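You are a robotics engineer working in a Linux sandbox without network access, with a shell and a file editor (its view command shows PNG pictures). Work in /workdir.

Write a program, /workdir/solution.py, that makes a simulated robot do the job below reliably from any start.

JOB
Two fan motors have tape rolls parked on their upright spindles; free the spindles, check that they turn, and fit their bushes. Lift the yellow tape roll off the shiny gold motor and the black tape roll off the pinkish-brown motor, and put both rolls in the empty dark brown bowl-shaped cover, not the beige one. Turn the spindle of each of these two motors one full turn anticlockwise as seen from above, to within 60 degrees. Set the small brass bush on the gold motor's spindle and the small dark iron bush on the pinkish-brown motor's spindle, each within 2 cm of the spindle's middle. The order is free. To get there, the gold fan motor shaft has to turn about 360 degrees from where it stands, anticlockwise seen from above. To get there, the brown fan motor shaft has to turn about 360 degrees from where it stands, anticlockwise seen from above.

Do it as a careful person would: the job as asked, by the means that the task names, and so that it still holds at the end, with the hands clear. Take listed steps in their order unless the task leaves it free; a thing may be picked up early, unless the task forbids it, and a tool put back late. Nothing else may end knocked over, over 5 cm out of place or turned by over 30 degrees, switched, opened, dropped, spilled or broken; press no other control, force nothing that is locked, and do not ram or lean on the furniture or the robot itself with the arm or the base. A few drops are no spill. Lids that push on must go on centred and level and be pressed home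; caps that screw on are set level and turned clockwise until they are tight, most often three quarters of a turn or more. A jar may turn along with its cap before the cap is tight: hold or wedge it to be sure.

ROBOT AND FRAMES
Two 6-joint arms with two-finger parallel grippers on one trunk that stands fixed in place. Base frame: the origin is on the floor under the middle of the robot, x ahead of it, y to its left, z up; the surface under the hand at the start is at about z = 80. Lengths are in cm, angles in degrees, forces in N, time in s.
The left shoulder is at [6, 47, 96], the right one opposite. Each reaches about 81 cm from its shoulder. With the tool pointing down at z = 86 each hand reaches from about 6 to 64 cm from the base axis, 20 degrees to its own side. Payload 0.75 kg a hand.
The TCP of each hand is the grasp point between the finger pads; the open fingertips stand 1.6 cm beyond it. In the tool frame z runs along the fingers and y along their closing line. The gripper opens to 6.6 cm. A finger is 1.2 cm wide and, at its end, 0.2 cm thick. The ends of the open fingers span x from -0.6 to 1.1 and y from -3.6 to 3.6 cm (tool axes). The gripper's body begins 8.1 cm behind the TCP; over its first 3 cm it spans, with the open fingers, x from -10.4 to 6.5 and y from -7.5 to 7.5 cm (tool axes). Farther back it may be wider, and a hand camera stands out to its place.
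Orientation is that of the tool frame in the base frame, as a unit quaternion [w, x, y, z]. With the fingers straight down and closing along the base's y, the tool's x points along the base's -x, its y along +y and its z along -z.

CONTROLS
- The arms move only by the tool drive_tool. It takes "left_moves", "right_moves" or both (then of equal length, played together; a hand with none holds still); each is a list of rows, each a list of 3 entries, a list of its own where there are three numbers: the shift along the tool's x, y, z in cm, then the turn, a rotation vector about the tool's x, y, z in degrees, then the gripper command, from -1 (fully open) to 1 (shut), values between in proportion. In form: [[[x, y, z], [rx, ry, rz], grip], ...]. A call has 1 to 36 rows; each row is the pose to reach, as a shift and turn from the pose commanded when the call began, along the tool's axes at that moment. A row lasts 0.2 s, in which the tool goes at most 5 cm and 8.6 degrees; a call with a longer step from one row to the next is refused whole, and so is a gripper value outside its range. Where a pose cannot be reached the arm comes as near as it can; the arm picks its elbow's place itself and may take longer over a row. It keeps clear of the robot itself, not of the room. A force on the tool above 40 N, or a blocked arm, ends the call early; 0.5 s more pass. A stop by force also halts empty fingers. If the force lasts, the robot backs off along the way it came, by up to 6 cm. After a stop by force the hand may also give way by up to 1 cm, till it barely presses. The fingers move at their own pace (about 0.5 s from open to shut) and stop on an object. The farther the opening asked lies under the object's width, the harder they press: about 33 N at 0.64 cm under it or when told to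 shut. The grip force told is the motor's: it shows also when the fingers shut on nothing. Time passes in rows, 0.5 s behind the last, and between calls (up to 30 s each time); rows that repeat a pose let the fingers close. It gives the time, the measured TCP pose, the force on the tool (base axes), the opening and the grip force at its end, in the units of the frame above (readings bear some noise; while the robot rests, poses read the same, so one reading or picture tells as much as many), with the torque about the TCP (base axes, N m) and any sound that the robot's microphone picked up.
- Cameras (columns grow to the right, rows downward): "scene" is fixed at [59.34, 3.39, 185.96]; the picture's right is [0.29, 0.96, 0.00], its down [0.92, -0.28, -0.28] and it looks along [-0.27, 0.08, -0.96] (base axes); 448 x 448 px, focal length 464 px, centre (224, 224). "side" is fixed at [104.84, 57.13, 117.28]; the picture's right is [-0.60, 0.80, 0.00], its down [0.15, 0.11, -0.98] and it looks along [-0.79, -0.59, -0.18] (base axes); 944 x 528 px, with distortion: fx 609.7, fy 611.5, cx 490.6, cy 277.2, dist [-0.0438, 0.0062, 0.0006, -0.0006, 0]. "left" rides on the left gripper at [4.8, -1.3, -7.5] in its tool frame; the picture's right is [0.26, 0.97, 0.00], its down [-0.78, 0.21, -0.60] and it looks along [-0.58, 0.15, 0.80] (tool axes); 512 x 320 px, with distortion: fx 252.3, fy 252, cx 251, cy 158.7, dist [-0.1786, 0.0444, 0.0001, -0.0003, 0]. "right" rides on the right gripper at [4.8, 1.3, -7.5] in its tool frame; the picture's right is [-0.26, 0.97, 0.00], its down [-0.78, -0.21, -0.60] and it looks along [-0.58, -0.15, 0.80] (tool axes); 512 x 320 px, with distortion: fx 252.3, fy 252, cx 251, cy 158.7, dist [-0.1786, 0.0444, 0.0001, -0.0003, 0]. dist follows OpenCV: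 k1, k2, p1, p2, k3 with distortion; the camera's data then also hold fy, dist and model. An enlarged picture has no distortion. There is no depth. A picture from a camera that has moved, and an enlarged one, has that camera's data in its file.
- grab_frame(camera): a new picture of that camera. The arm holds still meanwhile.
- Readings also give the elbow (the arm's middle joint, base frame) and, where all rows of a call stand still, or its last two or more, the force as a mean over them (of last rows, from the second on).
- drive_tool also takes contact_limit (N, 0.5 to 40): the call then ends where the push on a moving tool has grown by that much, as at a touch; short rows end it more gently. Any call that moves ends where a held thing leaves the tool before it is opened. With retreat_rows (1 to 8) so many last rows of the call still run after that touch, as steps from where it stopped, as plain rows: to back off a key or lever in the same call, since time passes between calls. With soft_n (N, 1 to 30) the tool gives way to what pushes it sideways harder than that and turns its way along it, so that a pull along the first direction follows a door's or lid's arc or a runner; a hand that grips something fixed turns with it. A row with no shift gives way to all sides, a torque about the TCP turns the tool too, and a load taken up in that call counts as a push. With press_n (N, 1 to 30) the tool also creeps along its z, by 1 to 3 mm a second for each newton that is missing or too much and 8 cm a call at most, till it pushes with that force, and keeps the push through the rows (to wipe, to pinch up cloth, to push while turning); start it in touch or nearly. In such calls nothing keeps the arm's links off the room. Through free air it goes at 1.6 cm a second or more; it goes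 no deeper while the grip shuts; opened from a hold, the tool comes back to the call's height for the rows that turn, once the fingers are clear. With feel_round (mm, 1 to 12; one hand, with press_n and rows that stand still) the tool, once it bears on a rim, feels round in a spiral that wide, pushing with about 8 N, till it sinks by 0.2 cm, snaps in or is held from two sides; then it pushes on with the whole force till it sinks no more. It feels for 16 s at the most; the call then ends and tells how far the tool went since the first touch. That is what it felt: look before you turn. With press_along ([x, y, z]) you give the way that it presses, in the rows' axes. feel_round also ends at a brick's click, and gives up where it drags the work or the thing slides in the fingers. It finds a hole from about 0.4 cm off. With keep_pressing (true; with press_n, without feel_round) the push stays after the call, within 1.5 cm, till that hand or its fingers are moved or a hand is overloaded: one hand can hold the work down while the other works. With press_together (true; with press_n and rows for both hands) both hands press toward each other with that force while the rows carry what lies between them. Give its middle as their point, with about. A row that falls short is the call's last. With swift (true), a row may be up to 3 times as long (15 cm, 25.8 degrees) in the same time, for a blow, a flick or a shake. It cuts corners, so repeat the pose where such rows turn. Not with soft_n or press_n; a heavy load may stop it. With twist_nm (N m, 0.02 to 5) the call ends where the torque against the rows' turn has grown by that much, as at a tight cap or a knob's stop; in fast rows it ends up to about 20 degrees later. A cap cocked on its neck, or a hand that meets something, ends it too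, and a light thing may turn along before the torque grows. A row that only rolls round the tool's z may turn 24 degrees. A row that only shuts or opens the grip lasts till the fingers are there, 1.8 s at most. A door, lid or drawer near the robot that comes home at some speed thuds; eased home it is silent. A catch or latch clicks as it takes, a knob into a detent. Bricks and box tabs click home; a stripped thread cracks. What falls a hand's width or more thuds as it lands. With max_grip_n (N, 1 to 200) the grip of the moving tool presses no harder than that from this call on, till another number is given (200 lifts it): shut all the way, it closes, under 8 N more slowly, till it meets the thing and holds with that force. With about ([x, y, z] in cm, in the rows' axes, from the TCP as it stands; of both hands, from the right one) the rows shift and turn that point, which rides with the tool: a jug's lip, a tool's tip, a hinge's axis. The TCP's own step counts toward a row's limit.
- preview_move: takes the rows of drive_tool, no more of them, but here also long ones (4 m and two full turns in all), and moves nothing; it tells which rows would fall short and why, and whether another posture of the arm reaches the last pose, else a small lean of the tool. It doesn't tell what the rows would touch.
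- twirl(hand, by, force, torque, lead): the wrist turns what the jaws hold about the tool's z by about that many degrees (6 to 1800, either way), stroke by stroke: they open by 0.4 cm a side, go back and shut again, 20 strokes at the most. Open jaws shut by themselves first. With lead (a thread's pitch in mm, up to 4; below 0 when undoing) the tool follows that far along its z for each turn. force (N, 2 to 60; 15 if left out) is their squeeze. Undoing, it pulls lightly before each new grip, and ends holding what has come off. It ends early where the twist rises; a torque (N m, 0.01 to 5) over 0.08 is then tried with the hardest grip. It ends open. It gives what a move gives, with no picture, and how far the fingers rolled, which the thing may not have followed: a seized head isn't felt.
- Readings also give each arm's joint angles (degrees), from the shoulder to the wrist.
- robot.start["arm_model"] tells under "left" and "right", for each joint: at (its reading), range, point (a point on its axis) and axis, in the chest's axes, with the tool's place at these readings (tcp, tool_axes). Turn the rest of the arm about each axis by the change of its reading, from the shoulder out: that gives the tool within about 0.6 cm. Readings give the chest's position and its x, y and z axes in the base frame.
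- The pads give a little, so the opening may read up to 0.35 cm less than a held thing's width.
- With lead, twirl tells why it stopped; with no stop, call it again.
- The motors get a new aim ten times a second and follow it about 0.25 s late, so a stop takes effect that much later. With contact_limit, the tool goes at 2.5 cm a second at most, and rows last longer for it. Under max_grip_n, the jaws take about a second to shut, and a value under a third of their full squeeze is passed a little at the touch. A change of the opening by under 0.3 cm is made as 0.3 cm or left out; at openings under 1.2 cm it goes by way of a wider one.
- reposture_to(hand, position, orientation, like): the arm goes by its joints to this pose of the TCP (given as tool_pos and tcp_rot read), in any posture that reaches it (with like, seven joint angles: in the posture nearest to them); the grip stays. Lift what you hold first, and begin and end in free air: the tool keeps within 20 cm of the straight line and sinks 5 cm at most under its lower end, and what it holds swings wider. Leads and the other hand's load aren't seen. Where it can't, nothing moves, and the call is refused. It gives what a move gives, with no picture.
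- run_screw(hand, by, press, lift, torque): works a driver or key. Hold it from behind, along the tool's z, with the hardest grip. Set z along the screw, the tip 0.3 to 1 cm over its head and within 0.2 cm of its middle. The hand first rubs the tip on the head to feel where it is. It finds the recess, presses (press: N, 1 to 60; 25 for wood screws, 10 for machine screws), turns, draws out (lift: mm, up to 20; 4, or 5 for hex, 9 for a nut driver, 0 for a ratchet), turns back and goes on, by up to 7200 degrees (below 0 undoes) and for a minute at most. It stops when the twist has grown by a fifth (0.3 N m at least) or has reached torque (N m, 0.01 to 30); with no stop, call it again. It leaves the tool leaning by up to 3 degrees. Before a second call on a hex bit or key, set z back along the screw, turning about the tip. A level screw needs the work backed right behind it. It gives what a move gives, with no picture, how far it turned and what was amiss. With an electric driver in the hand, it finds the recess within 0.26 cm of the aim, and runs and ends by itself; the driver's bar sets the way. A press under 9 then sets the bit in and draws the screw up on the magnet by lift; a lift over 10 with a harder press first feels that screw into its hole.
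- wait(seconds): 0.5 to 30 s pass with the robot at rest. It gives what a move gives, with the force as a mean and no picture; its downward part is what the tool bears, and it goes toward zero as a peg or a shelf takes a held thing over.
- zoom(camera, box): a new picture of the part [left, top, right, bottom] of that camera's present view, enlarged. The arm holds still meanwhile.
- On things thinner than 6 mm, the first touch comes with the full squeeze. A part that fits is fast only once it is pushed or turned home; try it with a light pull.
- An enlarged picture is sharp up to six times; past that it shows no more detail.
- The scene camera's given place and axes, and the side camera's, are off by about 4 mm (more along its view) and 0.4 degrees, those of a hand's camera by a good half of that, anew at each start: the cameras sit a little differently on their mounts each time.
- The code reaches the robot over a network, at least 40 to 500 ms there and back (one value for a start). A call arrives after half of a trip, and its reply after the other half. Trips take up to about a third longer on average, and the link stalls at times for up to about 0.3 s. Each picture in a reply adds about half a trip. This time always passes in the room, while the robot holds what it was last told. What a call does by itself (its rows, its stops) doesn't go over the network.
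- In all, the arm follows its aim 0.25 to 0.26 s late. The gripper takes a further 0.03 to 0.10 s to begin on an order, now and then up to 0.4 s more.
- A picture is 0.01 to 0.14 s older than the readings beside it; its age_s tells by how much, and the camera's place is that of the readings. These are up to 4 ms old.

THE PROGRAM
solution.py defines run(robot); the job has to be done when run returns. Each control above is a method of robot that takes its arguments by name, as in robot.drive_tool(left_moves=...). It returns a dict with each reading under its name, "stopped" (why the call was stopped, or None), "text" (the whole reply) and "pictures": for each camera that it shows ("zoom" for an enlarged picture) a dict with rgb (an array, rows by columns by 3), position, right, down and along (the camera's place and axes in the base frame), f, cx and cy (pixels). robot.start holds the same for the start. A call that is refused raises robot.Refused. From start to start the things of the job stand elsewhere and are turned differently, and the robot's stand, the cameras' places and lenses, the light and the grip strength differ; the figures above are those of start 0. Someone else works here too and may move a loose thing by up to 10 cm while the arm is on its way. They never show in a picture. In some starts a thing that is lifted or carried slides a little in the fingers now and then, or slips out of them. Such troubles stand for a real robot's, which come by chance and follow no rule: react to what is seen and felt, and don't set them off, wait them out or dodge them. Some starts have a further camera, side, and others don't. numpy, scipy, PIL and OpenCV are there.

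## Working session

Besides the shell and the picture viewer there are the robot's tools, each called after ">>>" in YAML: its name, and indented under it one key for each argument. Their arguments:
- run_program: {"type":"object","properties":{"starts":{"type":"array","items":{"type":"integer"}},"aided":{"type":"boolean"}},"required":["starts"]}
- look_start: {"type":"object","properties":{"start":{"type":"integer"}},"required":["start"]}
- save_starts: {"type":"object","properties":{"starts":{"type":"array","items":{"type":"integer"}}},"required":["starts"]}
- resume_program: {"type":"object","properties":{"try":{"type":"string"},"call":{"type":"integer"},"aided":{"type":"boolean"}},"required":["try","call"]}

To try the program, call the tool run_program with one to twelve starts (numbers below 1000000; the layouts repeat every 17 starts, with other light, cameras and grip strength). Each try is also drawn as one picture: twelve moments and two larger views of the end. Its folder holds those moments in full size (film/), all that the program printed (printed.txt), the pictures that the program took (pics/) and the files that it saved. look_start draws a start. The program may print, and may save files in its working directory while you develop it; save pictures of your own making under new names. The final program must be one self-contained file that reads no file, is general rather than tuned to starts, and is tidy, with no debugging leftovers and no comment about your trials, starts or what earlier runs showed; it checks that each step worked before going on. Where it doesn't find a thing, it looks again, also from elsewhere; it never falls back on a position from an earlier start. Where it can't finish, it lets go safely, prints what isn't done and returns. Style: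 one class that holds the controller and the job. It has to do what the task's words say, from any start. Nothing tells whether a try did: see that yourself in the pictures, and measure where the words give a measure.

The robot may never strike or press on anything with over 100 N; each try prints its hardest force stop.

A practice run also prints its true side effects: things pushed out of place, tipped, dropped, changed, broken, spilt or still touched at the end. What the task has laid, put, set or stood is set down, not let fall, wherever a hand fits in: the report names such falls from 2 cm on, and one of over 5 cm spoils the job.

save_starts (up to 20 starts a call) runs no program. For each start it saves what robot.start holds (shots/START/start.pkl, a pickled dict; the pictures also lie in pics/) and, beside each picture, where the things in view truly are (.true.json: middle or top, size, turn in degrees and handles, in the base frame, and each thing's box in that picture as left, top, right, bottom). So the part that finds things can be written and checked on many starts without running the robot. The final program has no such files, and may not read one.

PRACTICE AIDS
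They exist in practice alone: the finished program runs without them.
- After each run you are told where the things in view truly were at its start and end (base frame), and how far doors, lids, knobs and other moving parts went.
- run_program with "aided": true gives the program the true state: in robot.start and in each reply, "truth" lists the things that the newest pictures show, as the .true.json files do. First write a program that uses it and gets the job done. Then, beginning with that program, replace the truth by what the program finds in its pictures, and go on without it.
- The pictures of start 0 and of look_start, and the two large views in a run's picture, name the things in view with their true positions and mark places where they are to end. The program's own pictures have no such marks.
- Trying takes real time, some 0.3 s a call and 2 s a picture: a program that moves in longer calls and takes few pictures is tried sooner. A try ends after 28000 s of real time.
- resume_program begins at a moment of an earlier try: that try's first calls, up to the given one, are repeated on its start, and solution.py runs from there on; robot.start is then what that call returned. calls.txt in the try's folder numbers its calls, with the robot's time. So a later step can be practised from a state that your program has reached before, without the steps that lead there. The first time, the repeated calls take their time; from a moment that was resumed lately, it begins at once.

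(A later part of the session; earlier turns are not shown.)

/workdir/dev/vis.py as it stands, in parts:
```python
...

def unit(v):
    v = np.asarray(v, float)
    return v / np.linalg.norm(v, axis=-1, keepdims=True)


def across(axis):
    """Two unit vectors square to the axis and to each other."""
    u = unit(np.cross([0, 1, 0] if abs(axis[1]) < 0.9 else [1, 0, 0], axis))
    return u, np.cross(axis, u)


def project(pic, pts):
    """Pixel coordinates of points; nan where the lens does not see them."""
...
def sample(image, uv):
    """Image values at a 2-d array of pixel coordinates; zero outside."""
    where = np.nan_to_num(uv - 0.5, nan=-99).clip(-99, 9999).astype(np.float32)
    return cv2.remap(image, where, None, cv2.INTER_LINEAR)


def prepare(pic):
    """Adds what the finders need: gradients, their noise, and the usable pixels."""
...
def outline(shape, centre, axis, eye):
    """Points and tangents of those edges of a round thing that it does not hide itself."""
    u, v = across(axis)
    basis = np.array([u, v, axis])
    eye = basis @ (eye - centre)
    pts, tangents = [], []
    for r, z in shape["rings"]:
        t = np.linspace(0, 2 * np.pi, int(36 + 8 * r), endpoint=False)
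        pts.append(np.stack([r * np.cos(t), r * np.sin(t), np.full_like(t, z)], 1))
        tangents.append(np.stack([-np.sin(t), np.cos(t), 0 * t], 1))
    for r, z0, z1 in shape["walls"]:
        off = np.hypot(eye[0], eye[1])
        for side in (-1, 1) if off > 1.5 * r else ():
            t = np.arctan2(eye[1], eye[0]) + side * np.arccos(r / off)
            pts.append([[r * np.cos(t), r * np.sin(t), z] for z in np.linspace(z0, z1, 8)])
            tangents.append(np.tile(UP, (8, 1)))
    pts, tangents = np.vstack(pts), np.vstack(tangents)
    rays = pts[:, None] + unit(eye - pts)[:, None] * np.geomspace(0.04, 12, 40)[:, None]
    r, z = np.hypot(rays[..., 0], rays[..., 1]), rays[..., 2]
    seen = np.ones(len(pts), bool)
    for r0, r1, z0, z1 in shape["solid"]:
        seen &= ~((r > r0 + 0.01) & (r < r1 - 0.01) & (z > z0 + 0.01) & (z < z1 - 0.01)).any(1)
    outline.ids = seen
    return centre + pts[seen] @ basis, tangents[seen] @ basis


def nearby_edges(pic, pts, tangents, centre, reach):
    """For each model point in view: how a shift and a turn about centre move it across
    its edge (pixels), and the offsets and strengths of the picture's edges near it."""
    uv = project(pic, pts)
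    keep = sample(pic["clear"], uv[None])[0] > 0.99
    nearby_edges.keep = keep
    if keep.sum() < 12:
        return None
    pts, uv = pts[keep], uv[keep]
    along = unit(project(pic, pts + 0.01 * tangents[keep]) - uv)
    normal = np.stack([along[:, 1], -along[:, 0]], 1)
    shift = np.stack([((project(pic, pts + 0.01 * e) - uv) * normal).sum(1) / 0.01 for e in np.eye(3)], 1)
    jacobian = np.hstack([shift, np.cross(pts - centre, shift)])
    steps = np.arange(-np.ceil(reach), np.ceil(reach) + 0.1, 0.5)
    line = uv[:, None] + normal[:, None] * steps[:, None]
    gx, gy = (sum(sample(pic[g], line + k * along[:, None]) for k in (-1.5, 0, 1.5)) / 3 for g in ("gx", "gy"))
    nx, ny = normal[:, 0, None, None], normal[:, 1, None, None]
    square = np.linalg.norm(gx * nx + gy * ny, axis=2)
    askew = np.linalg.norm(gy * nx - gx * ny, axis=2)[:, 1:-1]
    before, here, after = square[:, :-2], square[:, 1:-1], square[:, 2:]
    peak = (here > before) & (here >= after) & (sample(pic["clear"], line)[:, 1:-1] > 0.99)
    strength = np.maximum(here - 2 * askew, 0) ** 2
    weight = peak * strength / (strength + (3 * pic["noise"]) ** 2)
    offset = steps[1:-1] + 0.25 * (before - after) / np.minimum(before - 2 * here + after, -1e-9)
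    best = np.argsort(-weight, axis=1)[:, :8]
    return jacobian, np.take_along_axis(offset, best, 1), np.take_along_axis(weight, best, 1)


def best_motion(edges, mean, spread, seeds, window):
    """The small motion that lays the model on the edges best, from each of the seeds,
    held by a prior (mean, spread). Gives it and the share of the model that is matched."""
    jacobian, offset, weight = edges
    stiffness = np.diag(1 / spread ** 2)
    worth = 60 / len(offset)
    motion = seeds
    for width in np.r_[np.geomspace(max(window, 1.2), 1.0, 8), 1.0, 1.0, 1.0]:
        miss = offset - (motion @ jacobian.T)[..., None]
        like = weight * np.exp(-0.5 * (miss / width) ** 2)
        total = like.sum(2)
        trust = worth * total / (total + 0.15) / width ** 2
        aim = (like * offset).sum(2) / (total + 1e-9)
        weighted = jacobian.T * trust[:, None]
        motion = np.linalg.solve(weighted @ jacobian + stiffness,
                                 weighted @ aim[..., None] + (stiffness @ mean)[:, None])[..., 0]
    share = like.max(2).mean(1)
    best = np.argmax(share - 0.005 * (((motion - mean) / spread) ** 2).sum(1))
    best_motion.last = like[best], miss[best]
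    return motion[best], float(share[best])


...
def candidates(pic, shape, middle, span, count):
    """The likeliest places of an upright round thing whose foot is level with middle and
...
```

```bash
cd /workdir/dev; cat > head.py <<'E'
"""Frees two fan motor spindles, turns each once round and fits their bushes.

Everything in the job is round, so each thing is described by its circular edges and found by
fitting those to a picture. The fixed camera says roughly where things are. The hand cameras,
calibrated on their own fingers, then give each pose in the frame that the arm reads, so the
arm's own errors drop out. Lengths are in cm, angles in degrees.
"""
import cv2
import numpy as np
from scipy.spatial.transform import Rotation

UP = np.array([0.0, 0.0, 1.0])
BENCH = 80.0

# A shape is given about its own axis: edge circles (r, z), straight sides (r, z0, z1), the
# material that can hide them (r0, r1, z0, z1), the circles to search for, and circles on which
# its colour is read.
SHAPES = {
    "yellow roll": {
        "height": 1.8, "radius": 2.0,
        "rings": [(2.0, 1.72), (1.92, 1.8), (1.28, 1.8), (1.2, 1.72), (2.0, 0.07)],
        "walls": [(2.0, 0.15, 1.65)],
        "solid": [(1.2, 2.0, 0.07, 1.72), (1.28, 1.92, 0, 1.8)],
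        "marks": [(2.0, 1.8), (1.2, 1.8)], "paint": [(1.6, 1.8)]},
    "black roll": {
        "height": 1.8, "radius": 3.0,
        "rings": [(3.0, 1.72), (2.92, 1.8), (1.7, 1.77), (1.61, 1.7), (3.0, 0.06)],
        "walls": [(3.0, 0.15, 1.65)],
        "solid": [(1.61, 3.0, 0.06, 1.7), (1.72, 2.92, 0, 1.78)],
        "marks": [(3.0, 1.8), (1.62, 1.8)], "paint": [(2.3, 1.8)]},
    "brass bush": {
        "height": 1.4, "radius": 1.6,
        "rings": [(0.775, 1.32), (0.857, 1.4), (1.22, 1.4), (1.3, 1.32), (1.6, 0.11), (1.52, 0.2),
                  (1.3, 0.2), (0.78, 0.07)],
        "walls": [(1.3, 0.3, 1.25)],
        "solid": [(0.78, 1.3, 0.07, 1.32), (0.86, 1.22, 0, 1.4), (0.86, 1.6, 0, 0.11)],
        "marks": [(0.8, 1.4), (1.28, 1.4), (1.6, 0.1)], "paint": [(1.04, 1.4)]},
    "cover": {
        "height": 4.5, "radius": 7.0,
        "rings": [(5.85, 4.29), (7.0, 4.33), (6.84, 4.5), (2.09, 1.55), (1.76, 1.52)],
        "walls": [],
        "solid": [(5.87, 6.2, 1.5, 4.25), (5.87, 6.95, 4.0, 4.25), (1.78, 2.08, 0, 1.5)],
        "marks": [(5.85, 4.3), (6.95, 4.3), (2.09, 1.55), (1.76, 1.55)], "paint": [(6.3, 4.3)]},
    "gold motor": {
        "height": 3.0, "radius": 8.6, "level": 6.4,
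        "rings": [(0.435, 3.0), (0.71, 2.98), (2.4, -0.5), (8.58, -3.37), (7.45, -3.02)],
        "walls": [(0.75, 0.3, 2.8)],
        "solid": [(0, 0.75, 0, 2.92), (0, 2, -1, 0), (0, 5, -3, -0.9), (0, 6.7, -3, -1.6),
                  (0, 7.2, -3.4, -2.3), (0, 8.5, -3.8, -3.4)],
        "marks": [(8.6, -3.4), (7.3, -2.8)], "paint": [(4.5, -0.9)]},
    "brown motor": {
        "height": 2.0, "radius": 9.5, "level": 8.4,
        "rings": [(0.435, 2.0), (0.71, 1.98), (2.4, -0.5), (9.5, -4.88), (8.21, -4.45)],
        "walls": [(0.75, 0.3, 1.8)],
        "solid": [(0, 0.75, 0, 1.92), (0, 2, -1, 0), (0, 5.3, -4, -1.1), (0, 7.4, -4, -2.1),
                  (0, 8.0, -4.8, -3.0), (0, 9.4, -5.3, -4.9)],
        "marks": [(9.5, -4.86), (8.1, -4.0)], "paint": [(4.5, -0.9)]},
}
SHAPES["iron bush"] = SHAPES["brass bush"]

# The gripper, in the tool frame with the jaws shut (for the finger on the +y side).
TIP = np.array([0.3, 0.0, 1.65])
FINGER_EDGES = np.array([[[-0.19, 0.0, 1.59], [0.81, 0.035, 1.71]],
                         [[-0.19, 0.0, 1.59], [-2.03, 0.51, -3.5]],
                         [[0.81, 0.035, 1.71], [1.7, 2.28, -3.0]]])
FINGER_ROOT = np.array([[-2.9, 0.75, -6.0], [2.6, 0.75, -6.0], [2.3, 3.7, -6.0], [-2.0, 3.7, -6.0]])
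FULL_OPENING = 6.6
WRIST = 20.0
EASY_REACH = 56.0

E
python3 - <<'E'
s=open('vis.py').read()
s=s[s.index('def unit'):]
for l in ["    outline.ids = seen\n","    nearby_edges.keep = keep\n","    best_motion.last = like[best], miss[best]\n"]: s=s.replace(l,'')
open('vision.py','w').write('\n'+s)
E
cat > job.py <<'E'


def circle(centre, axis, r, z, count=40):
    u, v = across(axis)
    t = np.linspace(0, 2 * np.pi, count, endpoint=False)[:, None]
    return centre + z * axis + r * (np.cos(t) * u + np.sin(t) * v)


def colour_of(pic, shape, pose):
    pts = np.vstack([circle(pose["centre"], pose["axis"], r, z) for r, z in shape["paint"]])
    uv = project(pic, pts)[None]
    seen = sample(pic["clear"], uv)[0] > 0.99
    return np.median(sample(pic["colour"], uv)[0][seen], 0) + 1 if seen.sum() > 4 else None


def looks_like(name, colour, pic):
    """Whether a colour suits the named thing, judged against the picture's brightness."""
    if colour is None:
        return False
    r, g, b = colour
    light = g / pic["grey"]
    return {"yellow roll": b < 0.65 * g and g > 0.8 * r,
            "black roll": r < 1.3 * b and light < 1.3,
            "brass bush": light > 1.15,
            "iron bush": light <= 1.15,
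            "cover": g - b < 0.17 * g,
            "gold motor": g - b > 0.1 * g and light > 1.1 and g > 0.76 * r,
            "brown motor": g - b < 0.15 * g and r > 1.12 * g}[name]


def hide(pic, pts):
    """Marks the part of a picture that a convex body covers as unusable."""
    uv = project(pic, pts)
    uv = uv[np.isfinite(uv).all(1)].clip(-2e4, 2e4).astype(np.int32)
    if len(uv) > 2:
        hull = cv2.convexHull(uv)
        cv2.fillConvexPoly(pic["clear"], hull, 0)
        cv2.polylines(pic["clear"], [hull], True, 0, 5)


def finger(side, opening):
    """Points over the surface of one finger, in the tool frame."""
    tip = FINGER_EDGES[0][[0, 1, 1, 0]]
    t = np.linspace(0, 1, 24)[:, None, None]
    pts = (tip + t * (FINGER_ROOT - tip)).reshape(-1, 3)
    return (pts + [0, opening / 2, 0]) * [1, side, 1]


def turn_between(a, b):
    """The least rotation that takes direction a to direction b."""
    cross = np.cross(a, b)
    size = np.linalg.norm(cross)
    return Rotation.from_rotvec(cross / max(size, 1e-9) * np.arctan2(size, a @ b)).as_matrix()


def attitude(heading, lean, axis=UP):
    """Tool axes for fingers that point down the axis and lean out towards the heading."""
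    return turn_between(UP, axis) @ Rotation.from_euler("ZY", [heading, 180 - lean], degrees=True).as_matrix()


def level(heading):
    return np.array([np.cos(np.radians(heading)), np.sin(np.radians(heading)), 0.0])


def angle_between(a, b):
    return float(np.degrees(np.arccos(np.clip(a @ b, -1, 1))))


class SpindleJob:
    SIDES = {"right": ("brown motor", "black roll", "iron bush"),
             "left": ("gold motor", "yellow roll", "brass bush")}

    def __init__(self, robot):
        self.robot = robot
        self.now = dict(robot.start)
        chest = np.array(self.now["chest position"])
        self.shoulder = {h: chest + self.now["arm_model"][h]["point"][1] for h in self.SIDES}
        self.grip = {h: -1.0 for h in self.SIDES}
        self.held = {h: None for h in self.SIDES}
        self.mount, self.mount_error = {}, {}
        for hand in self.SIDES:
            pos, rot = self.pose(hand)
            pic = robot.start["pictures"][hand]
            self.mount[hand] = rot.T @ (pic["position"] - pos), rot.T @ self.camera_axes(pic)
            self.mount_error[hand] = np.zeros(3)
        self.lens = dict(robot.start["pictures"])
        self.grey = {}
        self.where = {}

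    # ---- moving

    def call(self, control, **args):
        reply = getattr(self.robot, control)(**args)
        self.now.update(reply)
        return reply

    def pose(self, hand):
        w, x, y, z = self.now[f"{hand}_tcp_rot"]
        return np.array(self.now[f"{hand}_tool_pos"]), Rotation.from_quat([x, y, z, w]).as_matrix()

    def tip(self, hand):
        pos, rot = self.pose(hand)
        return pos + rot @ TIP

    def opening(self, hand):
        return self.now[f"{hand}_gripper_width"]

    def follow(self, hand, path, **options):
        """Drives through poses (fingertip place, tool axes); gives the reason for a stop."""
        pos, rot = self.pose(hand)
        rows = [[(rot.T @ (tip - axes @ TIP - pos)).tolist(),
                 Rotation.from_matrix(rot.T @ axes).as_rotvec(degrees=True).tolist(), self.grip[hand]]
                for tip, axes in path]
        stopped = self.call("drive_tool", **{f"{hand}_moves": rows}, **options)["stopped"]
        if self.held[hand] and self.opening(hand) < 0.5:
            name, self.held[hand] = self.held[hand]["name"], None
            raise RuntimeError(f"the {name} slipped out of the fingers")
        return stopped

    def line(self, hand, tip, axes, pace=4.0):
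        start, rot = self.tip(hand), self.pose(hand)[1]
        turn = Rotation.from_matrix(axes @ rot.T).as_rotvec()
        count = 1.5 * max(np.linalg.norm(tip - start) / pace, np.degrees(np.linalg.norm(turn)) / 8)
        count = int(np.clip(np.ceil(count), 1, 36))
        ease = [t * t * (3 - 2 * t) for t in np.arange(1, count + 1) / count]
        return [(start + t * (tip - start), Rotation.from_rotvec(t * turn).as_matrix() @ rot) for t in ease]

    def move(self, hand, tip, axes=None, within=1.0, pace=4.0, **options):
        """Takes the fingertips to a place, making up for friction till they are within so much."""
        axes = self.pose(hand)[1] if axes is None else axes
        for _ in range(7):
            stopped = self.follow(hand, self.line(hand, tip, axes, pace), **options)
            if stopped:
                raise RuntimeError(f"the {hand} hand was stopped: {stopped}")
            miss = np.linalg.norm(self.tip(hand) - tip)
            if miss < within:
                return
        if miss > within + 0.5:
            raise RuntimeError(f"the {hand} hand stays {miss:.1f} cm short")

    def travel(self, hand, tip, axes, height, within=1.0):
        """Moves to a place by a way that keeps the fingertips at least at a height."""
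        here = self.tip(hand)
        if np.linalg.norm((tip - here)[:2]) > 3:
            if here[2] < height - 0.5:
                self.move(hand, np.r_[here[:2], height], within=1.5)
            if tip[2] < height - 0.5:
                self.move(hand, np.r_[tip[:2], height], axes, within=1.5)
        self.move(hand, tip, axes, within)

    def jaws(self, hand, opening):
        self.grip[hand] = float(np.clip(1 - 2 * opening / FULL_OPENING, -1, 1))
        return self.call("drive_tool", **{f"{hand}_moves": [[[0, 0, 0], [0, 0, 0], self.grip[hand]]]})

    def heading(self, hand, place):
        out = place - self.shoulder[hand]
        return float(np.degrees(np.arctan2(out[1], out[0])))

    def stretch(self, hand, tip, axes):
        """How far the wrist is from the shoulder in this pose."""
        return np.linalg.norm(tip - axes @ (TIP + [0, 0, WRIST]) - self.shoulder[hand])

    def lean_for(self, hand, tip, swing=0):
        """The least outward lean that brings a place within easy reach, or None."""
        for lean in range(0, 38, 2):
            if self.stretch(hand, tip, attitude(self.heading(hand, tip) + swing, lean)) <= EASY_REACH:
                return lean
        return None

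    def park(self, hand):
        """Takes a hand up and out of the fixed camera's view of the bench."""
        heading = 20.0
        place = np.r_[(self.shoulder[hand] + (20 if hand == "left" else 23) * level(heading))[:2], BENCH + 31]
        here = self.tip(hand)
        if np.linalg.norm(here - place) < 3:
            return
        if here[2] < BENCH + 18:
            self.move(hand, here + (BENCH + 18 - here[2]) * UP - 0.3 * (BENCH + 18 - here[2]) * level(self.heading(hand, here)), within=2)
        self.move(hand, place, attitude(heading, 0), within=2)

    # ---- seeing

    @staticmethod
    def camera_axes(pic):
        return np.stack([pic["right"], pic["down"], pic["along"]], 1)

    def picture(self, camera, around=None, size=None, bare=False):
        """A new picture; with around and size (cm), enlarged to that part of the room."""
        if around is None:
            pic = self.lens[camera] = self.call("grab_frame", camera=camera)["pictures"][camera]
        else:
            view = dict(self.lens[camera])
            if camera in self.SIDES:
                pos, rot = self.pose(camera)
                view["position"] = pos + rot @ (self.mount[camera][0] + self.mount_error[camera])
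                view["right"], view["down"], view["along"] = (rot @ self.mount[camera][1]).T
            frame = np.array(view["rgb"].shape[1::-1], float)
            half = 0.5 * size * view["f"] / np.linalg.norm(around - view["position"]) * frame / frame[1]
            half = np.clip(half, frame / 14, frame / 2.2)
            middle = np.clip(np.nan_to_num(project(view, around)), half, frame - half)
            box = np.r_[middle - half, middle + half].round().astype(int).tolist()
            pic = self.call("zoom", camera=camera, box=box)["pictures"]["zoom"]
        pic = prepare(pic)
        if around is None or camera not in self.grey:
            self.grey[camera] = float(np.median(pic["colour"][..., 1]))
        pic["grey"] = self.grey[camera]
        if camera in self.SIDES:
            rot = self.camera_axes(pic) @ self.mount[camera][1].T
            pos = pic["position"] - rot @ self.mount[camera][0]
            pic["tool"] = pos, rot
            pic["position"] = pic["position"] + rot @ self.mount_error[camera]
            for side in () if bare else (-1, 1):
                hide(pic, pos + finger(side, self.opening(camera)) @ rot.T)
        return pic

    def calibrate(self, hand):
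        """Finds where the hand camera truly sits by fitting the outline of the open fingers."""
        pic = self.picture(hand, bare=True)
        pos, rot = pic["tool"]
        ends = np.vstack([(FINGER_EDGES + [0, self.opening(hand) / 2, 0]) * [1, side, 1] for side in (-1, 1)]) @ rot.T
        t = np.linspace(0.12, 0.88, 18)[:, None, None]
        pts = pos + (ends[:, 0] + t * (ends[:, 1] - ends[:, 0])).reshape(-1, 3)
        tangents = np.tile(unit(ends[:, 1] - ends[:, 0]), (len(t), 1))
        shift, random = np.zeros(3), np.random.default_rng(0)
        spread = np.r_[[0.5] * 3, [1e-5] * 3]
        for reach, window, scatter in ((32, 6, 0.3), (12, 3, 0.06), (6, 1.5, 0.02)):
            edges = nearby_edges(pic, pts + shift, tangents, pos, reach)
            seeds = random.normal(size=(120, 6)) * np.r_[[scatter] * 3, 0, 0, 0]
            motion, share = best_motion(edges, np.r_[-shift, 0, 0, 0], spread, seeds, window)
            shift = shift + motion[:3]
        if share > 0.5:
            self.mount_error[hand] = self.mount_error[hand] - rot.T @ shift
        self.note("calibrate", hand, self.mount_error[hand], share)
        return share > 0.5

    def note(self, *things):
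        pass

    def survey(self, name, heights=(0,), near=None, span=42):
        """Looks for a thing with the fixed camera; gives its pose or None."""
        shape = SHAPES[name]
        pic = self.picture("scene")
        middle = np.r_[(42, 10) if near is None else near[:2], BENCH]
        found = [c for z in heights for c in candidates(pic, shape, middle + z * UP, span, 25)]
        tried = 0
        for centre, _ in sorted(found, key=lambda c: -c[1]):
            rough = {"centre": centre, "axis": UP}
            if "bush" in name and any(np.linalg.norm((centre - self.where[m]["centre"])[:2]) < 8 for m in ("gold motor", "brown motor")):
                continue
            if not looks_like(name, colour_of(pic, shape, rough), pic):
                continue
            close = self.picture("scene", centre + 0.5 * shape["height"] * UP, 2 * shape["radius"] + 5)
            for centre, _ in candidates(close, shape, centre, 1.5, 1):
                pose = fit(close, shape, centre, UP, 0.3, 0.5)
                if pose and pose["match"] > 0.5 and looks_like(name, colour_of(close, shape, pose), close):
                    pose["centre"] = centre
                    self.where[name] = pose
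                    self.note("survey", name, centre, pose["match"], colour_of(close, shape, pose), pic["grey"])
                    return pose
            tried += 1
            if tried == 5:
                break
        return None

    def spot(self, pic, name, guess, span, tilt=4.0, shape=None):
        """The pose of a thing in a hand picture, within span of a guess, or None."""
        shape = shape or SHAPES[name]
        starts = [c for c, _ in candidates(pic, shape, guess["centre"], span, 3)] if span > 0.5 else [guess["centre"]]
        poses = [fit(pic, shape, c, guess["axis"], 0.4, tilt) for c in starts]
        poses = [p for p in poses if p and p["match"] > 0.4 and p["in_view"] > 0.25]
        best = max(poses, key=lambda p: p["match"], default=None)
        if best:
            self.note("spot", name, best["centre"], np.degrees(best["axis"][:2]), best["match"], best["in_view"], colour_of(pic, shape, best), pic["grey"])
        return best

    def need(self, pose, name):
        if pose is None:
            raise RuntimeError(f"the {name} is not where it was")
        return pose

    def spindle_shape(self, motor, roll=None):
        shape = dict(SHAPES[motor])
        shape["marks"] = [(0.435, shape["height"]), (0.73, shape["height"])]
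        if roll:
            shape["solid"] = shape["solid"] + SHAPES[roll]["solid"]
        return shape

    def view_motor(self, hand, motor, roll=None):
        """Looks at a whole motor from a hand."""
        guess = self.where[motor]
        heading = self.heading(hand, guess["centre"])
        self.jaws(hand, FULL_OPENING)
        self.travel(hand, guess["centre"] - 7 * level(heading) + 9 * UP, attitude(heading, 0), BENCH + 15)
        self.calibrate(hand)
        pic = self.picture(hand)
        return self.need(self.spot(pic, motor, guess, 4, shape=self.spindle_shape(motor, roll)), motor), pic

    def in_hand(self, hand, pic):
        """Measures the held thing in the tool frame and hides it in the picture."""
        held = self.held[hand]
        pos, rot = pic["tool"]
        guess = {"centre": pos + rot @ held["centre"], "axis": rot @ held["axis"]}
        pose = self.spot(pic, held["name"], guess, 0, tilt=6)
        if pose:
            held["centre"], held["axis"] = rot.T @ (pose["centre"] - pos), rot.T @ pose["axis"]
            self.note("in hand", held["centre"], np.degrees(held["axis"][:2]))
        shape, shown = SHAPES[held["name"]], pose or guess
        hide(pic, np.vstack([circle(shown["centre"], shown["axis"], r, z) for r, z in shape["rings"]]))
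        return pose

    # ---- handling

    def pick(self, hand, name, pose, heading, lean, clear):
        """Grips a thing across its outside and lifts it along its axis by clear."""
        shape = SHAPES[name]
        depth = 0.4 + 0.008 * lean
        self.jaws(hand, min(FULL_OPENING, 2 * shape["radius"] + 1.4))
        for _ in range(3):
            axes = attitude(heading, lean, pose["axis"])
            self.move(hand, pose["centre"] + clear * pose["axis"], axes, within=0.3)
            pic = self.picture(hand, pose["centre"] + 0.5 * shape["height"] * UP, 2 * shape["radius"] + 2.5)
            last, pose = pose, self.need(self.spot(pic, name, pose, 1.5, tilt=2), name)
            if np.linalg.norm(pose["centre"] - last["centre"]) < 0.5 and angle_between(pose["axis"], last["axis"]) < 2:
                break
        axes = attitude(heading, lean, pose["axis"])
        self.move(hand, pose["centre"] + (shape["height"] + 0.5) * pose["axis"], axes, within=0.12, pace=1.5)
        self.move(hand, pose["centre"] + depth * pose["axis"], axes, within=0.15, pace=0.7)
        pos, rot = self.pose(hand)
        self.jaws(hand, 0)
        self.note("gripped", name, self.opening(hand))
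        if not 1.2 * shape["radius"] < self.opening(hand) < 2 * shape["radius"] + 0.3:
            raise RuntimeError(f"the fingers missed the {name}")
        self.held[hand] = {"name": name, "centre": rot.T @ (pose["centre"] - pos) * [1, 0, 1], "axis": rot.T @ pose["axis"]}
        self.move(hand, self.tip(hand) + clear * pose["axis"], axes, pace=1.0)

    def carrying(self, hand, centre, axis, heading):
        """The hand pose that puts the held thing at centre along axis."""
        held = self.held[hand]
        axes = attitude(heading, np.degrees(np.arctan2(held["axis"][0], -held["axis"][2])) * -1, axis)
        axes = turn_between(axes @ held["axis"], axis) @ axes
        return centre + axes @ (TIP - held["centre"]), axes

    def release(self, hand, opening):
        self.held[hand] = None
        self.jaws(hand, opening)

    def stow_roll(self, hand):
        motor, roll, _ = self.SIDES[hand]
        cover = self.where["cover"]
        if roll == "black roll":
            self.side = self.heading(hand, cover["centre"])
            offset, towards = 2.2 * level(self.side), self.side
        else:
            offset = -3.2 * level(self.side)
            towards = self.heading(hand, cover["centre"])
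            towards += (self.side - towards + 90) % 180 - 90
        pose, pic = self.view_motor(hand, motor, roll)
        pose = self.need(self.spot(pic, roll, pose, 1.5, tilt=0.5), roll)
        lean = max(self.lean_for(hand, pose["centre"] + 4 * UP), self.lean_for(hand, cover["centre"] + offset + 7 * UP))
        self.pick(hand, roll, pose, self.heading(hand, pose["centre"]), lean, SHAPES[motor]["height"] + 1.0)
        self.in_hand(hand, self.picture(hand))
        axis = pose["axis"]
        self.travel(hand, *self.carrying(hand, cover["centre"] + offset + 7 * UP, axis, towards), self.tip(hand)[2] - 1.5)
        pic = self.picture(hand)
        self.in_hand(hand, pic)
        cover = self.need(self.spot(pic, "cover", {"centre": cover["centre"], "axis": axis}, 3, tilt=2), "cover")
        axis = cover["axis"]
        place = cover["centre"] + turn_between(UP, axis) @ offset + 1.7 * axis
        self.move(hand, *self.carrying(hand, place + 3.3 * axis, axis, towards), within=0.15)
        self.move(hand, *self.carrying(hand, place, axis, towards), within=0.2, pace=0.8)
        self.release(hand, 2 * SHAPES[roll]["radius"] + 0.5)
        self.move(hand, self.tip(hand) + 6 * axis, pace=1.5)

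    def turn_spindle(self, hand):
        motor = self.SIDES[hand][0]
        pose, _ = self.view_motor(hand, motor)
        shape = self.spindle_shape(motor)
        top = shape["height"]
        heading = self.heading(hand, pose["centre"])
        lean = self.lean_for(hand, pose["centre"] + (top + 1) * UP, 45)
        self.move(hand, pose["centre"] + (top + 1.5) * pose["axis"], attitude(heading, lean, pose["axis"]), within=0.3)
        self.jaws(hand, 4.0)
        pic = self.picture(hand, pose["centre"] + 0.5 * top * UP, 7)
        pose = self.need(self.spot(pic, motor, pose, 1.2, tilt=1.5, shape=shape), motor)
        axis, hold = pose["axis"], pose["centre"] + (top - 1.2) * pose["axis"]
        self.move(hand, hold, attitude(heading, lean, axis), within=0.2, pace=1.0)
        turned = 0.0
        while turned < 345:
            stroke = min(92, 362 - turned)
            self.move(hand, hold, attitude(heading - stroke / 2, lean, axis), within=0.12)
            self.jaws(hand, 0)
            before = self.pose(hand)[1]
            self.note("spindle", self.opening(hand), self.now[f"{hand}_contact_force"])
            if not 1.0 < self.opening(hand) < 1.9:
                raise RuntimeError("the fingers missed the spindle")
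            hold = self.tip(hand)
            path = [(hold, Rotation.from_rotvec(a * axis, degrees=True).as_matrix() @ before) for a in np.linspace(0, stroke, 19)[1:]]
            stopped = self.follow(hand, path)
            turned += Rotation.from_matrix(self.pose(hand)[1] @ before.T).as_rotvec(degrees=True) @ axis
            self.note("turned", turned, stopped, self.opening(hand), self.now[f"{hand}_contact_force"], self.tip(hand) - hold)
            self.jaws(hand, 4.0)
            hold = pose["centre"] + (top - 1.2) * pose["axis"]
        self.move(hand, hold + 3 * axis, attitude(heading, lean, axis), pace=1.5)
        pic = self.picture(hand, pose["centre"] + 0.5 * top * UP, 7)
        self.seen = self.need(self.spot(pic, motor, pose, 1.2, tilt=1.5, shape=shape), motor)

    def fit_bush(self, hand):
        motor, _, bush = self.SIDES[hand]
        spindle, shape = self.seen, self.spindle_shape(motor)
        top = shape["height"]
        towards = self.heading(hand, spindle["centre"])
        pose = self.where[bush]
        heading = self.heading(hand, pose["centre"])
        self.jaws(hand, FULL_OPENING)
        self.travel(hand, pose["centre"] - 3 * level(heading) + 12 * UP, attitude(heading, 0), BENCH + 12)
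        pose = self.need(self.spot(self.picture(hand), bush, {"centre": pose["centre"], "axis": spindle["axis"]}, 12, tilt=1), bush)
        heading = self.heading(hand, pose["centre"])
        lean = max(self.lean_for(hand, pose["centre"] + 3 * UP), self.lean_for(hand, spindle["centre"] + 2.4 * level(towards) + (top + 1.6) * UP))
        self.travel(hand, pose["centre"] + 6 * UP, attitude(heading, lean), BENCH + 7)
        self.pick(hand, bush, pose, heading, lean, 3.0)
        self.in_hand(hand, self.picture(hand, self.tip(hand), 5))
        self.move(hand, self.tip(hand) + 3 * UP)
        axis = spindle["axis"]
        self.move(hand, *self.carrying(hand, spindle["centre"] - 4 * level(towards) + (top + 1.5) * axis, axis, towards))
        for _ in range(2):
            self.move(hand, *self.carrying(hand, spindle["centre"] + 2.4 * level(towards) + (top + 1.2) * axis, axis, towards), within=0.3)
            pic = self.picture(hand, self.tip(hand) - 1.8 * level(towards) - 1.0 * UP, 7.5)
            self.in_hand(hand, pic)
            spindle = self.need(self.spot(pic, motor, spindle, 1.2, tilt=1.5, shape=shape), motor)
            axis = spindle["axis"]
        self.move(hand, *self.carrying(hand, spindle["centre"] + (top + 0.6) * axis, axis, towards), within=0.15, pace=1.0)
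        self.move(hand, *self.carrying(hand, spindle["centre"] + (top + 0.15) * axis, axis, towards), within=0.07, pace=0.5)
        self.note("over", self.tip(hand))
        reply = self.call("drive_tool", **{f"{hand}_moves": [[[0, 0, 0], [0, 0, 0], self.grip[hand]]] * 5}, press_n=10, feel_round=4, press_along=(self.pose(hand)[1].T @ -axis).tolist())
        self.note("felt", self.tip(hand), reply["text"])
        self.picture(hand, self.tip(hand), 6)
        self.release(hand, 4.2)
        self.move(hand, self.tip(hand) + 4 * axis, pace=1.5)
        self.picture(hand, spindle["centre"], 7)

    def run(self):
        for hand in self.SIDES:
            self.park(hand)
        for name in ("gold motor", "brown motor", "cover", "brass bush", "iron bush"):
            self.survey(name, (SHAPES[name].get("level", 0),))
        for hand in self.SIDES:
            for step in (self.stow_roll, self.turn_spindle, self.fit_bush):
                try:
                    step(hand)
                except RuntimeError as trouble:
                    print(trouble)
                    break
            self.park(hand)


def run(robot):
    SpindleJob(robot).run()
E
cat > hooks.py <<'E'


import pickle as _pk
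_LOG = []
_NOTES = open('notes.txt', 'w')
def _fmt(t):
    if isinstance(t, np.ndarray): return str(np.round(t, 2).tolist())
    if isinstance(t, float): return '%.2f' % t
    return str(t)
def _note(self, *things):
    print('[%d %.0fs]' % (self._n, self.now['time']), *map(_fmt, things), file=_NOTES, flush=True)
SpindleJob.note = _note
SpindleJob._n = 0
_call = SpindleJob.call
_T = {}
def _c(self, control, **args):
    r = _call(self, control, **args); self._n += 1
    for t in r.get('truth', []): _T[t['name']] = t
    if r.get('stopped'): self.note('STOP', r['stopped'])
    if control not in ('zoom', 'grab_frame'):
        _LOG.append(dict(kind='move', n=self._n, control=control, args=args, st={k: v for k, v in r.items() if k not in ('pictures', 'truth')}, T={t['name']: t for t in r.get('truth', [])}))
    return r
SpindleJob.call = _c
_picture = SpindleJob.picture
def _p(self, camera, *a, **k):
    pic = _picture(self, camera, *a, **k); pic['n'] = self._n; pic['camera'] = camera
    _LOG.append(dict(kind='pic', n=self._n, camera=camera, pic={k: v for k, v in pic.items() if k not in ('colour', 'tone', 'gx', 'gy', 'clear')}, T=dict(_T), opening=self.opening(camera) if camera in self.SIDES else None))
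    return pic
SpindleJob.picture = _p
_fit = fit
def fit(pic, shape, centre, axis, slack, tilt):
    r = _fit(pic, shape, centre, axis, slack, tilt)
    _LOG.append(dict(kind='fit', n=pic.get('n'), shape=shape, guess=(centre, axis, slack, tilt), result=None if r is None else dict(r), clear=np.packbits(pic['clear'] > 0.5)))
    return r
def run(robot):
    job = SpindleJob(robot)
    try: job.run()
    finally: _pk.dump(_LOG, open('log.pkl', 'wb'))
E
cat > build.sh <<'E'
#!/bin/bash
cd /workdir/dev
if [ "$1" = final ]; then cat head.py vision.py job.py > ../solution.py; else cat head.py vision.py job.py hooks.py $1 > ../solution.py; fi
cat head.py vision.py job.py > sol.py
python3 -c "import ast;ast.parse(open('../solution.py').read())"
E
chmod +x build.sh; ./build.sh
```

```text
(no output)
```

>>> run_program:
  starts: [0]
  aided: true

```text
start 0: the program ran to its end; ended at 406 s after 298 calls; force stops 0; side effects: none; picture: runs/005_start0/film.png
truly, at the start (base frame, cm): yellow tape roll middle [53.5, 30.2, 87.3], turned -90.0 degrees; cover top [37.0, 9.0, 80.4], turned -90.0 degrees; insulating tape roll middle [48.0, -12.0, 89.3], turned -90.0 degrees; gold fan motor shaft middle [53.5, 30.2, 87.9], turned to 0.0 degrees (shut 0.0, open 360.0); brown fan motor shaft middle [48.0, -12.0, 89.5], turned to 0.0 degrees (shut 0.0, open 360.0); brass shaft bush middle [25.5, 13.5, 80.7], turned 94.0 degrees; gold fan motor middle [53.5, 30.2, 83.3], turned -70.0 degrees; iron shaft bush middle [33.3, -10.1, 80.7], turned 64.0 degrees; brown fan motor middle [48.0, -12.0, 84.2], turned -90.0 degrees; scorched motor cover middle [37.0, 9.0, 82.2], turned -90.0 degrees; yellow screwdriver middle [33.5, 27.3, 81.2], turned 85.0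 degrees; teal nose pliers middle [35.0, 36.5, 80.8], turned -5.0 degrees; teal nose pliers handle middle [33.3, 38.8, 81.6], turned to 1.0 degrees (shut 0.0, open 34.0); red nose pliers middle [35.5, 39.5, 80.5], turned -15.0 degrees; red nose pliers handle middle [34.6, 41.9, 80.5], turned to 2.0 degrees (shut 0.0, open 34.0); threading wire middle [59.3, 17.9, 80.5], turned -90.0 degrees
truly, at the end (base frame, cm): yellow tape roll middle [33.8, 6.4, 82.2], turned 164.0 degrees; cover top [35.6, 9.0, 80.4], turned -87.0 degrees; insulating tape roll middle [36.3, 10.7, 82.3], turned -76.0 degrees; gold fan motor shaft middle [53.5, 30.1, 87.9], turned to 365.5 degrees (shut 0.0, open 360.0); brown fan motor shaft middle [47.8, -12.0, 89.5], turned to 364.9 degrees (shut 0.0, open 360.0); brass shaft bush middle [53.8, 30.1, 89.7], turned 128.0 degrees; gold fan motor middle [53.5, 30.1, 83.3], turned -70.0 degrees; iron shaft bush middle [47.8, -12.0, 89.1], turned 68.0 degrees; brown fan motor middle [47.8, -12.0, 84.2], turned -90.0 degrees; water bottle middle [34.7, 64.7, 94.9], turned -30.0 degrees; pink combination pliers middle [32.8, 50.6, 80.7], turned -19.0 degrees; pink combination pliers handle middle [31.7, 53.9, 80.7], turned to 5.0 degrees (shut 0.0, open 34.0); slate fan motor shaft middle [51.8, 50.5, 92.0], turned to 0.0 degrees (shut 0.0, open 360.0); teal nose pliers handle middle [33.3, 38.8, 81.6], turned to 1.0 degrees (shut 0.0, open 34.0); red nose pliers handle middle [34.6, 41.9, 80.5], turned to 2.0 degrees (shut 0.0, open 34.0); red nose pliers middle [35.5, 39.5, 80.5], turned -15.0 degrees
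truly, parts that move: gold fan motor shaft turns from 0 (shut) to 360 (open) degrees: 0 at the start, 0 to 365.6 on the way, 365.5 at the end; brown fan motor shaft turns from 0 (shut) to 360 (open) degrees: 0 at the start, 0 to 370 on the way, 364.9 at the end; teal nose pliers handle turns from 0 (shut) to 34 (open) degrees: 1 at the start, 1 to 1 on the way, 1 at the end; red nose pliers handle turns from 0 (shut) to 34 (open) degrees: 2 at the start, 2 to 2 on the way, 2 at the end; pink combination pliers handle turns from 0 (shut) to 34 (open) degrees: 5 at the start, 5 to 5 on the way, 5 at the end; slate fan motor shaft turns from 0 (shut) to 360 (open) degrees: 0 at the start, 0 to 0 on the way, 0 at the end; tool drawer slides from 0 (shut) to 300 (open) mm: 0 at the start, 0 to 0 on the way, 0 at the end; capacitor drawer slides from 0 (shut) to 300 (open) mm: 0 at the start, 0 to 0 on the way, 0 at the end
```

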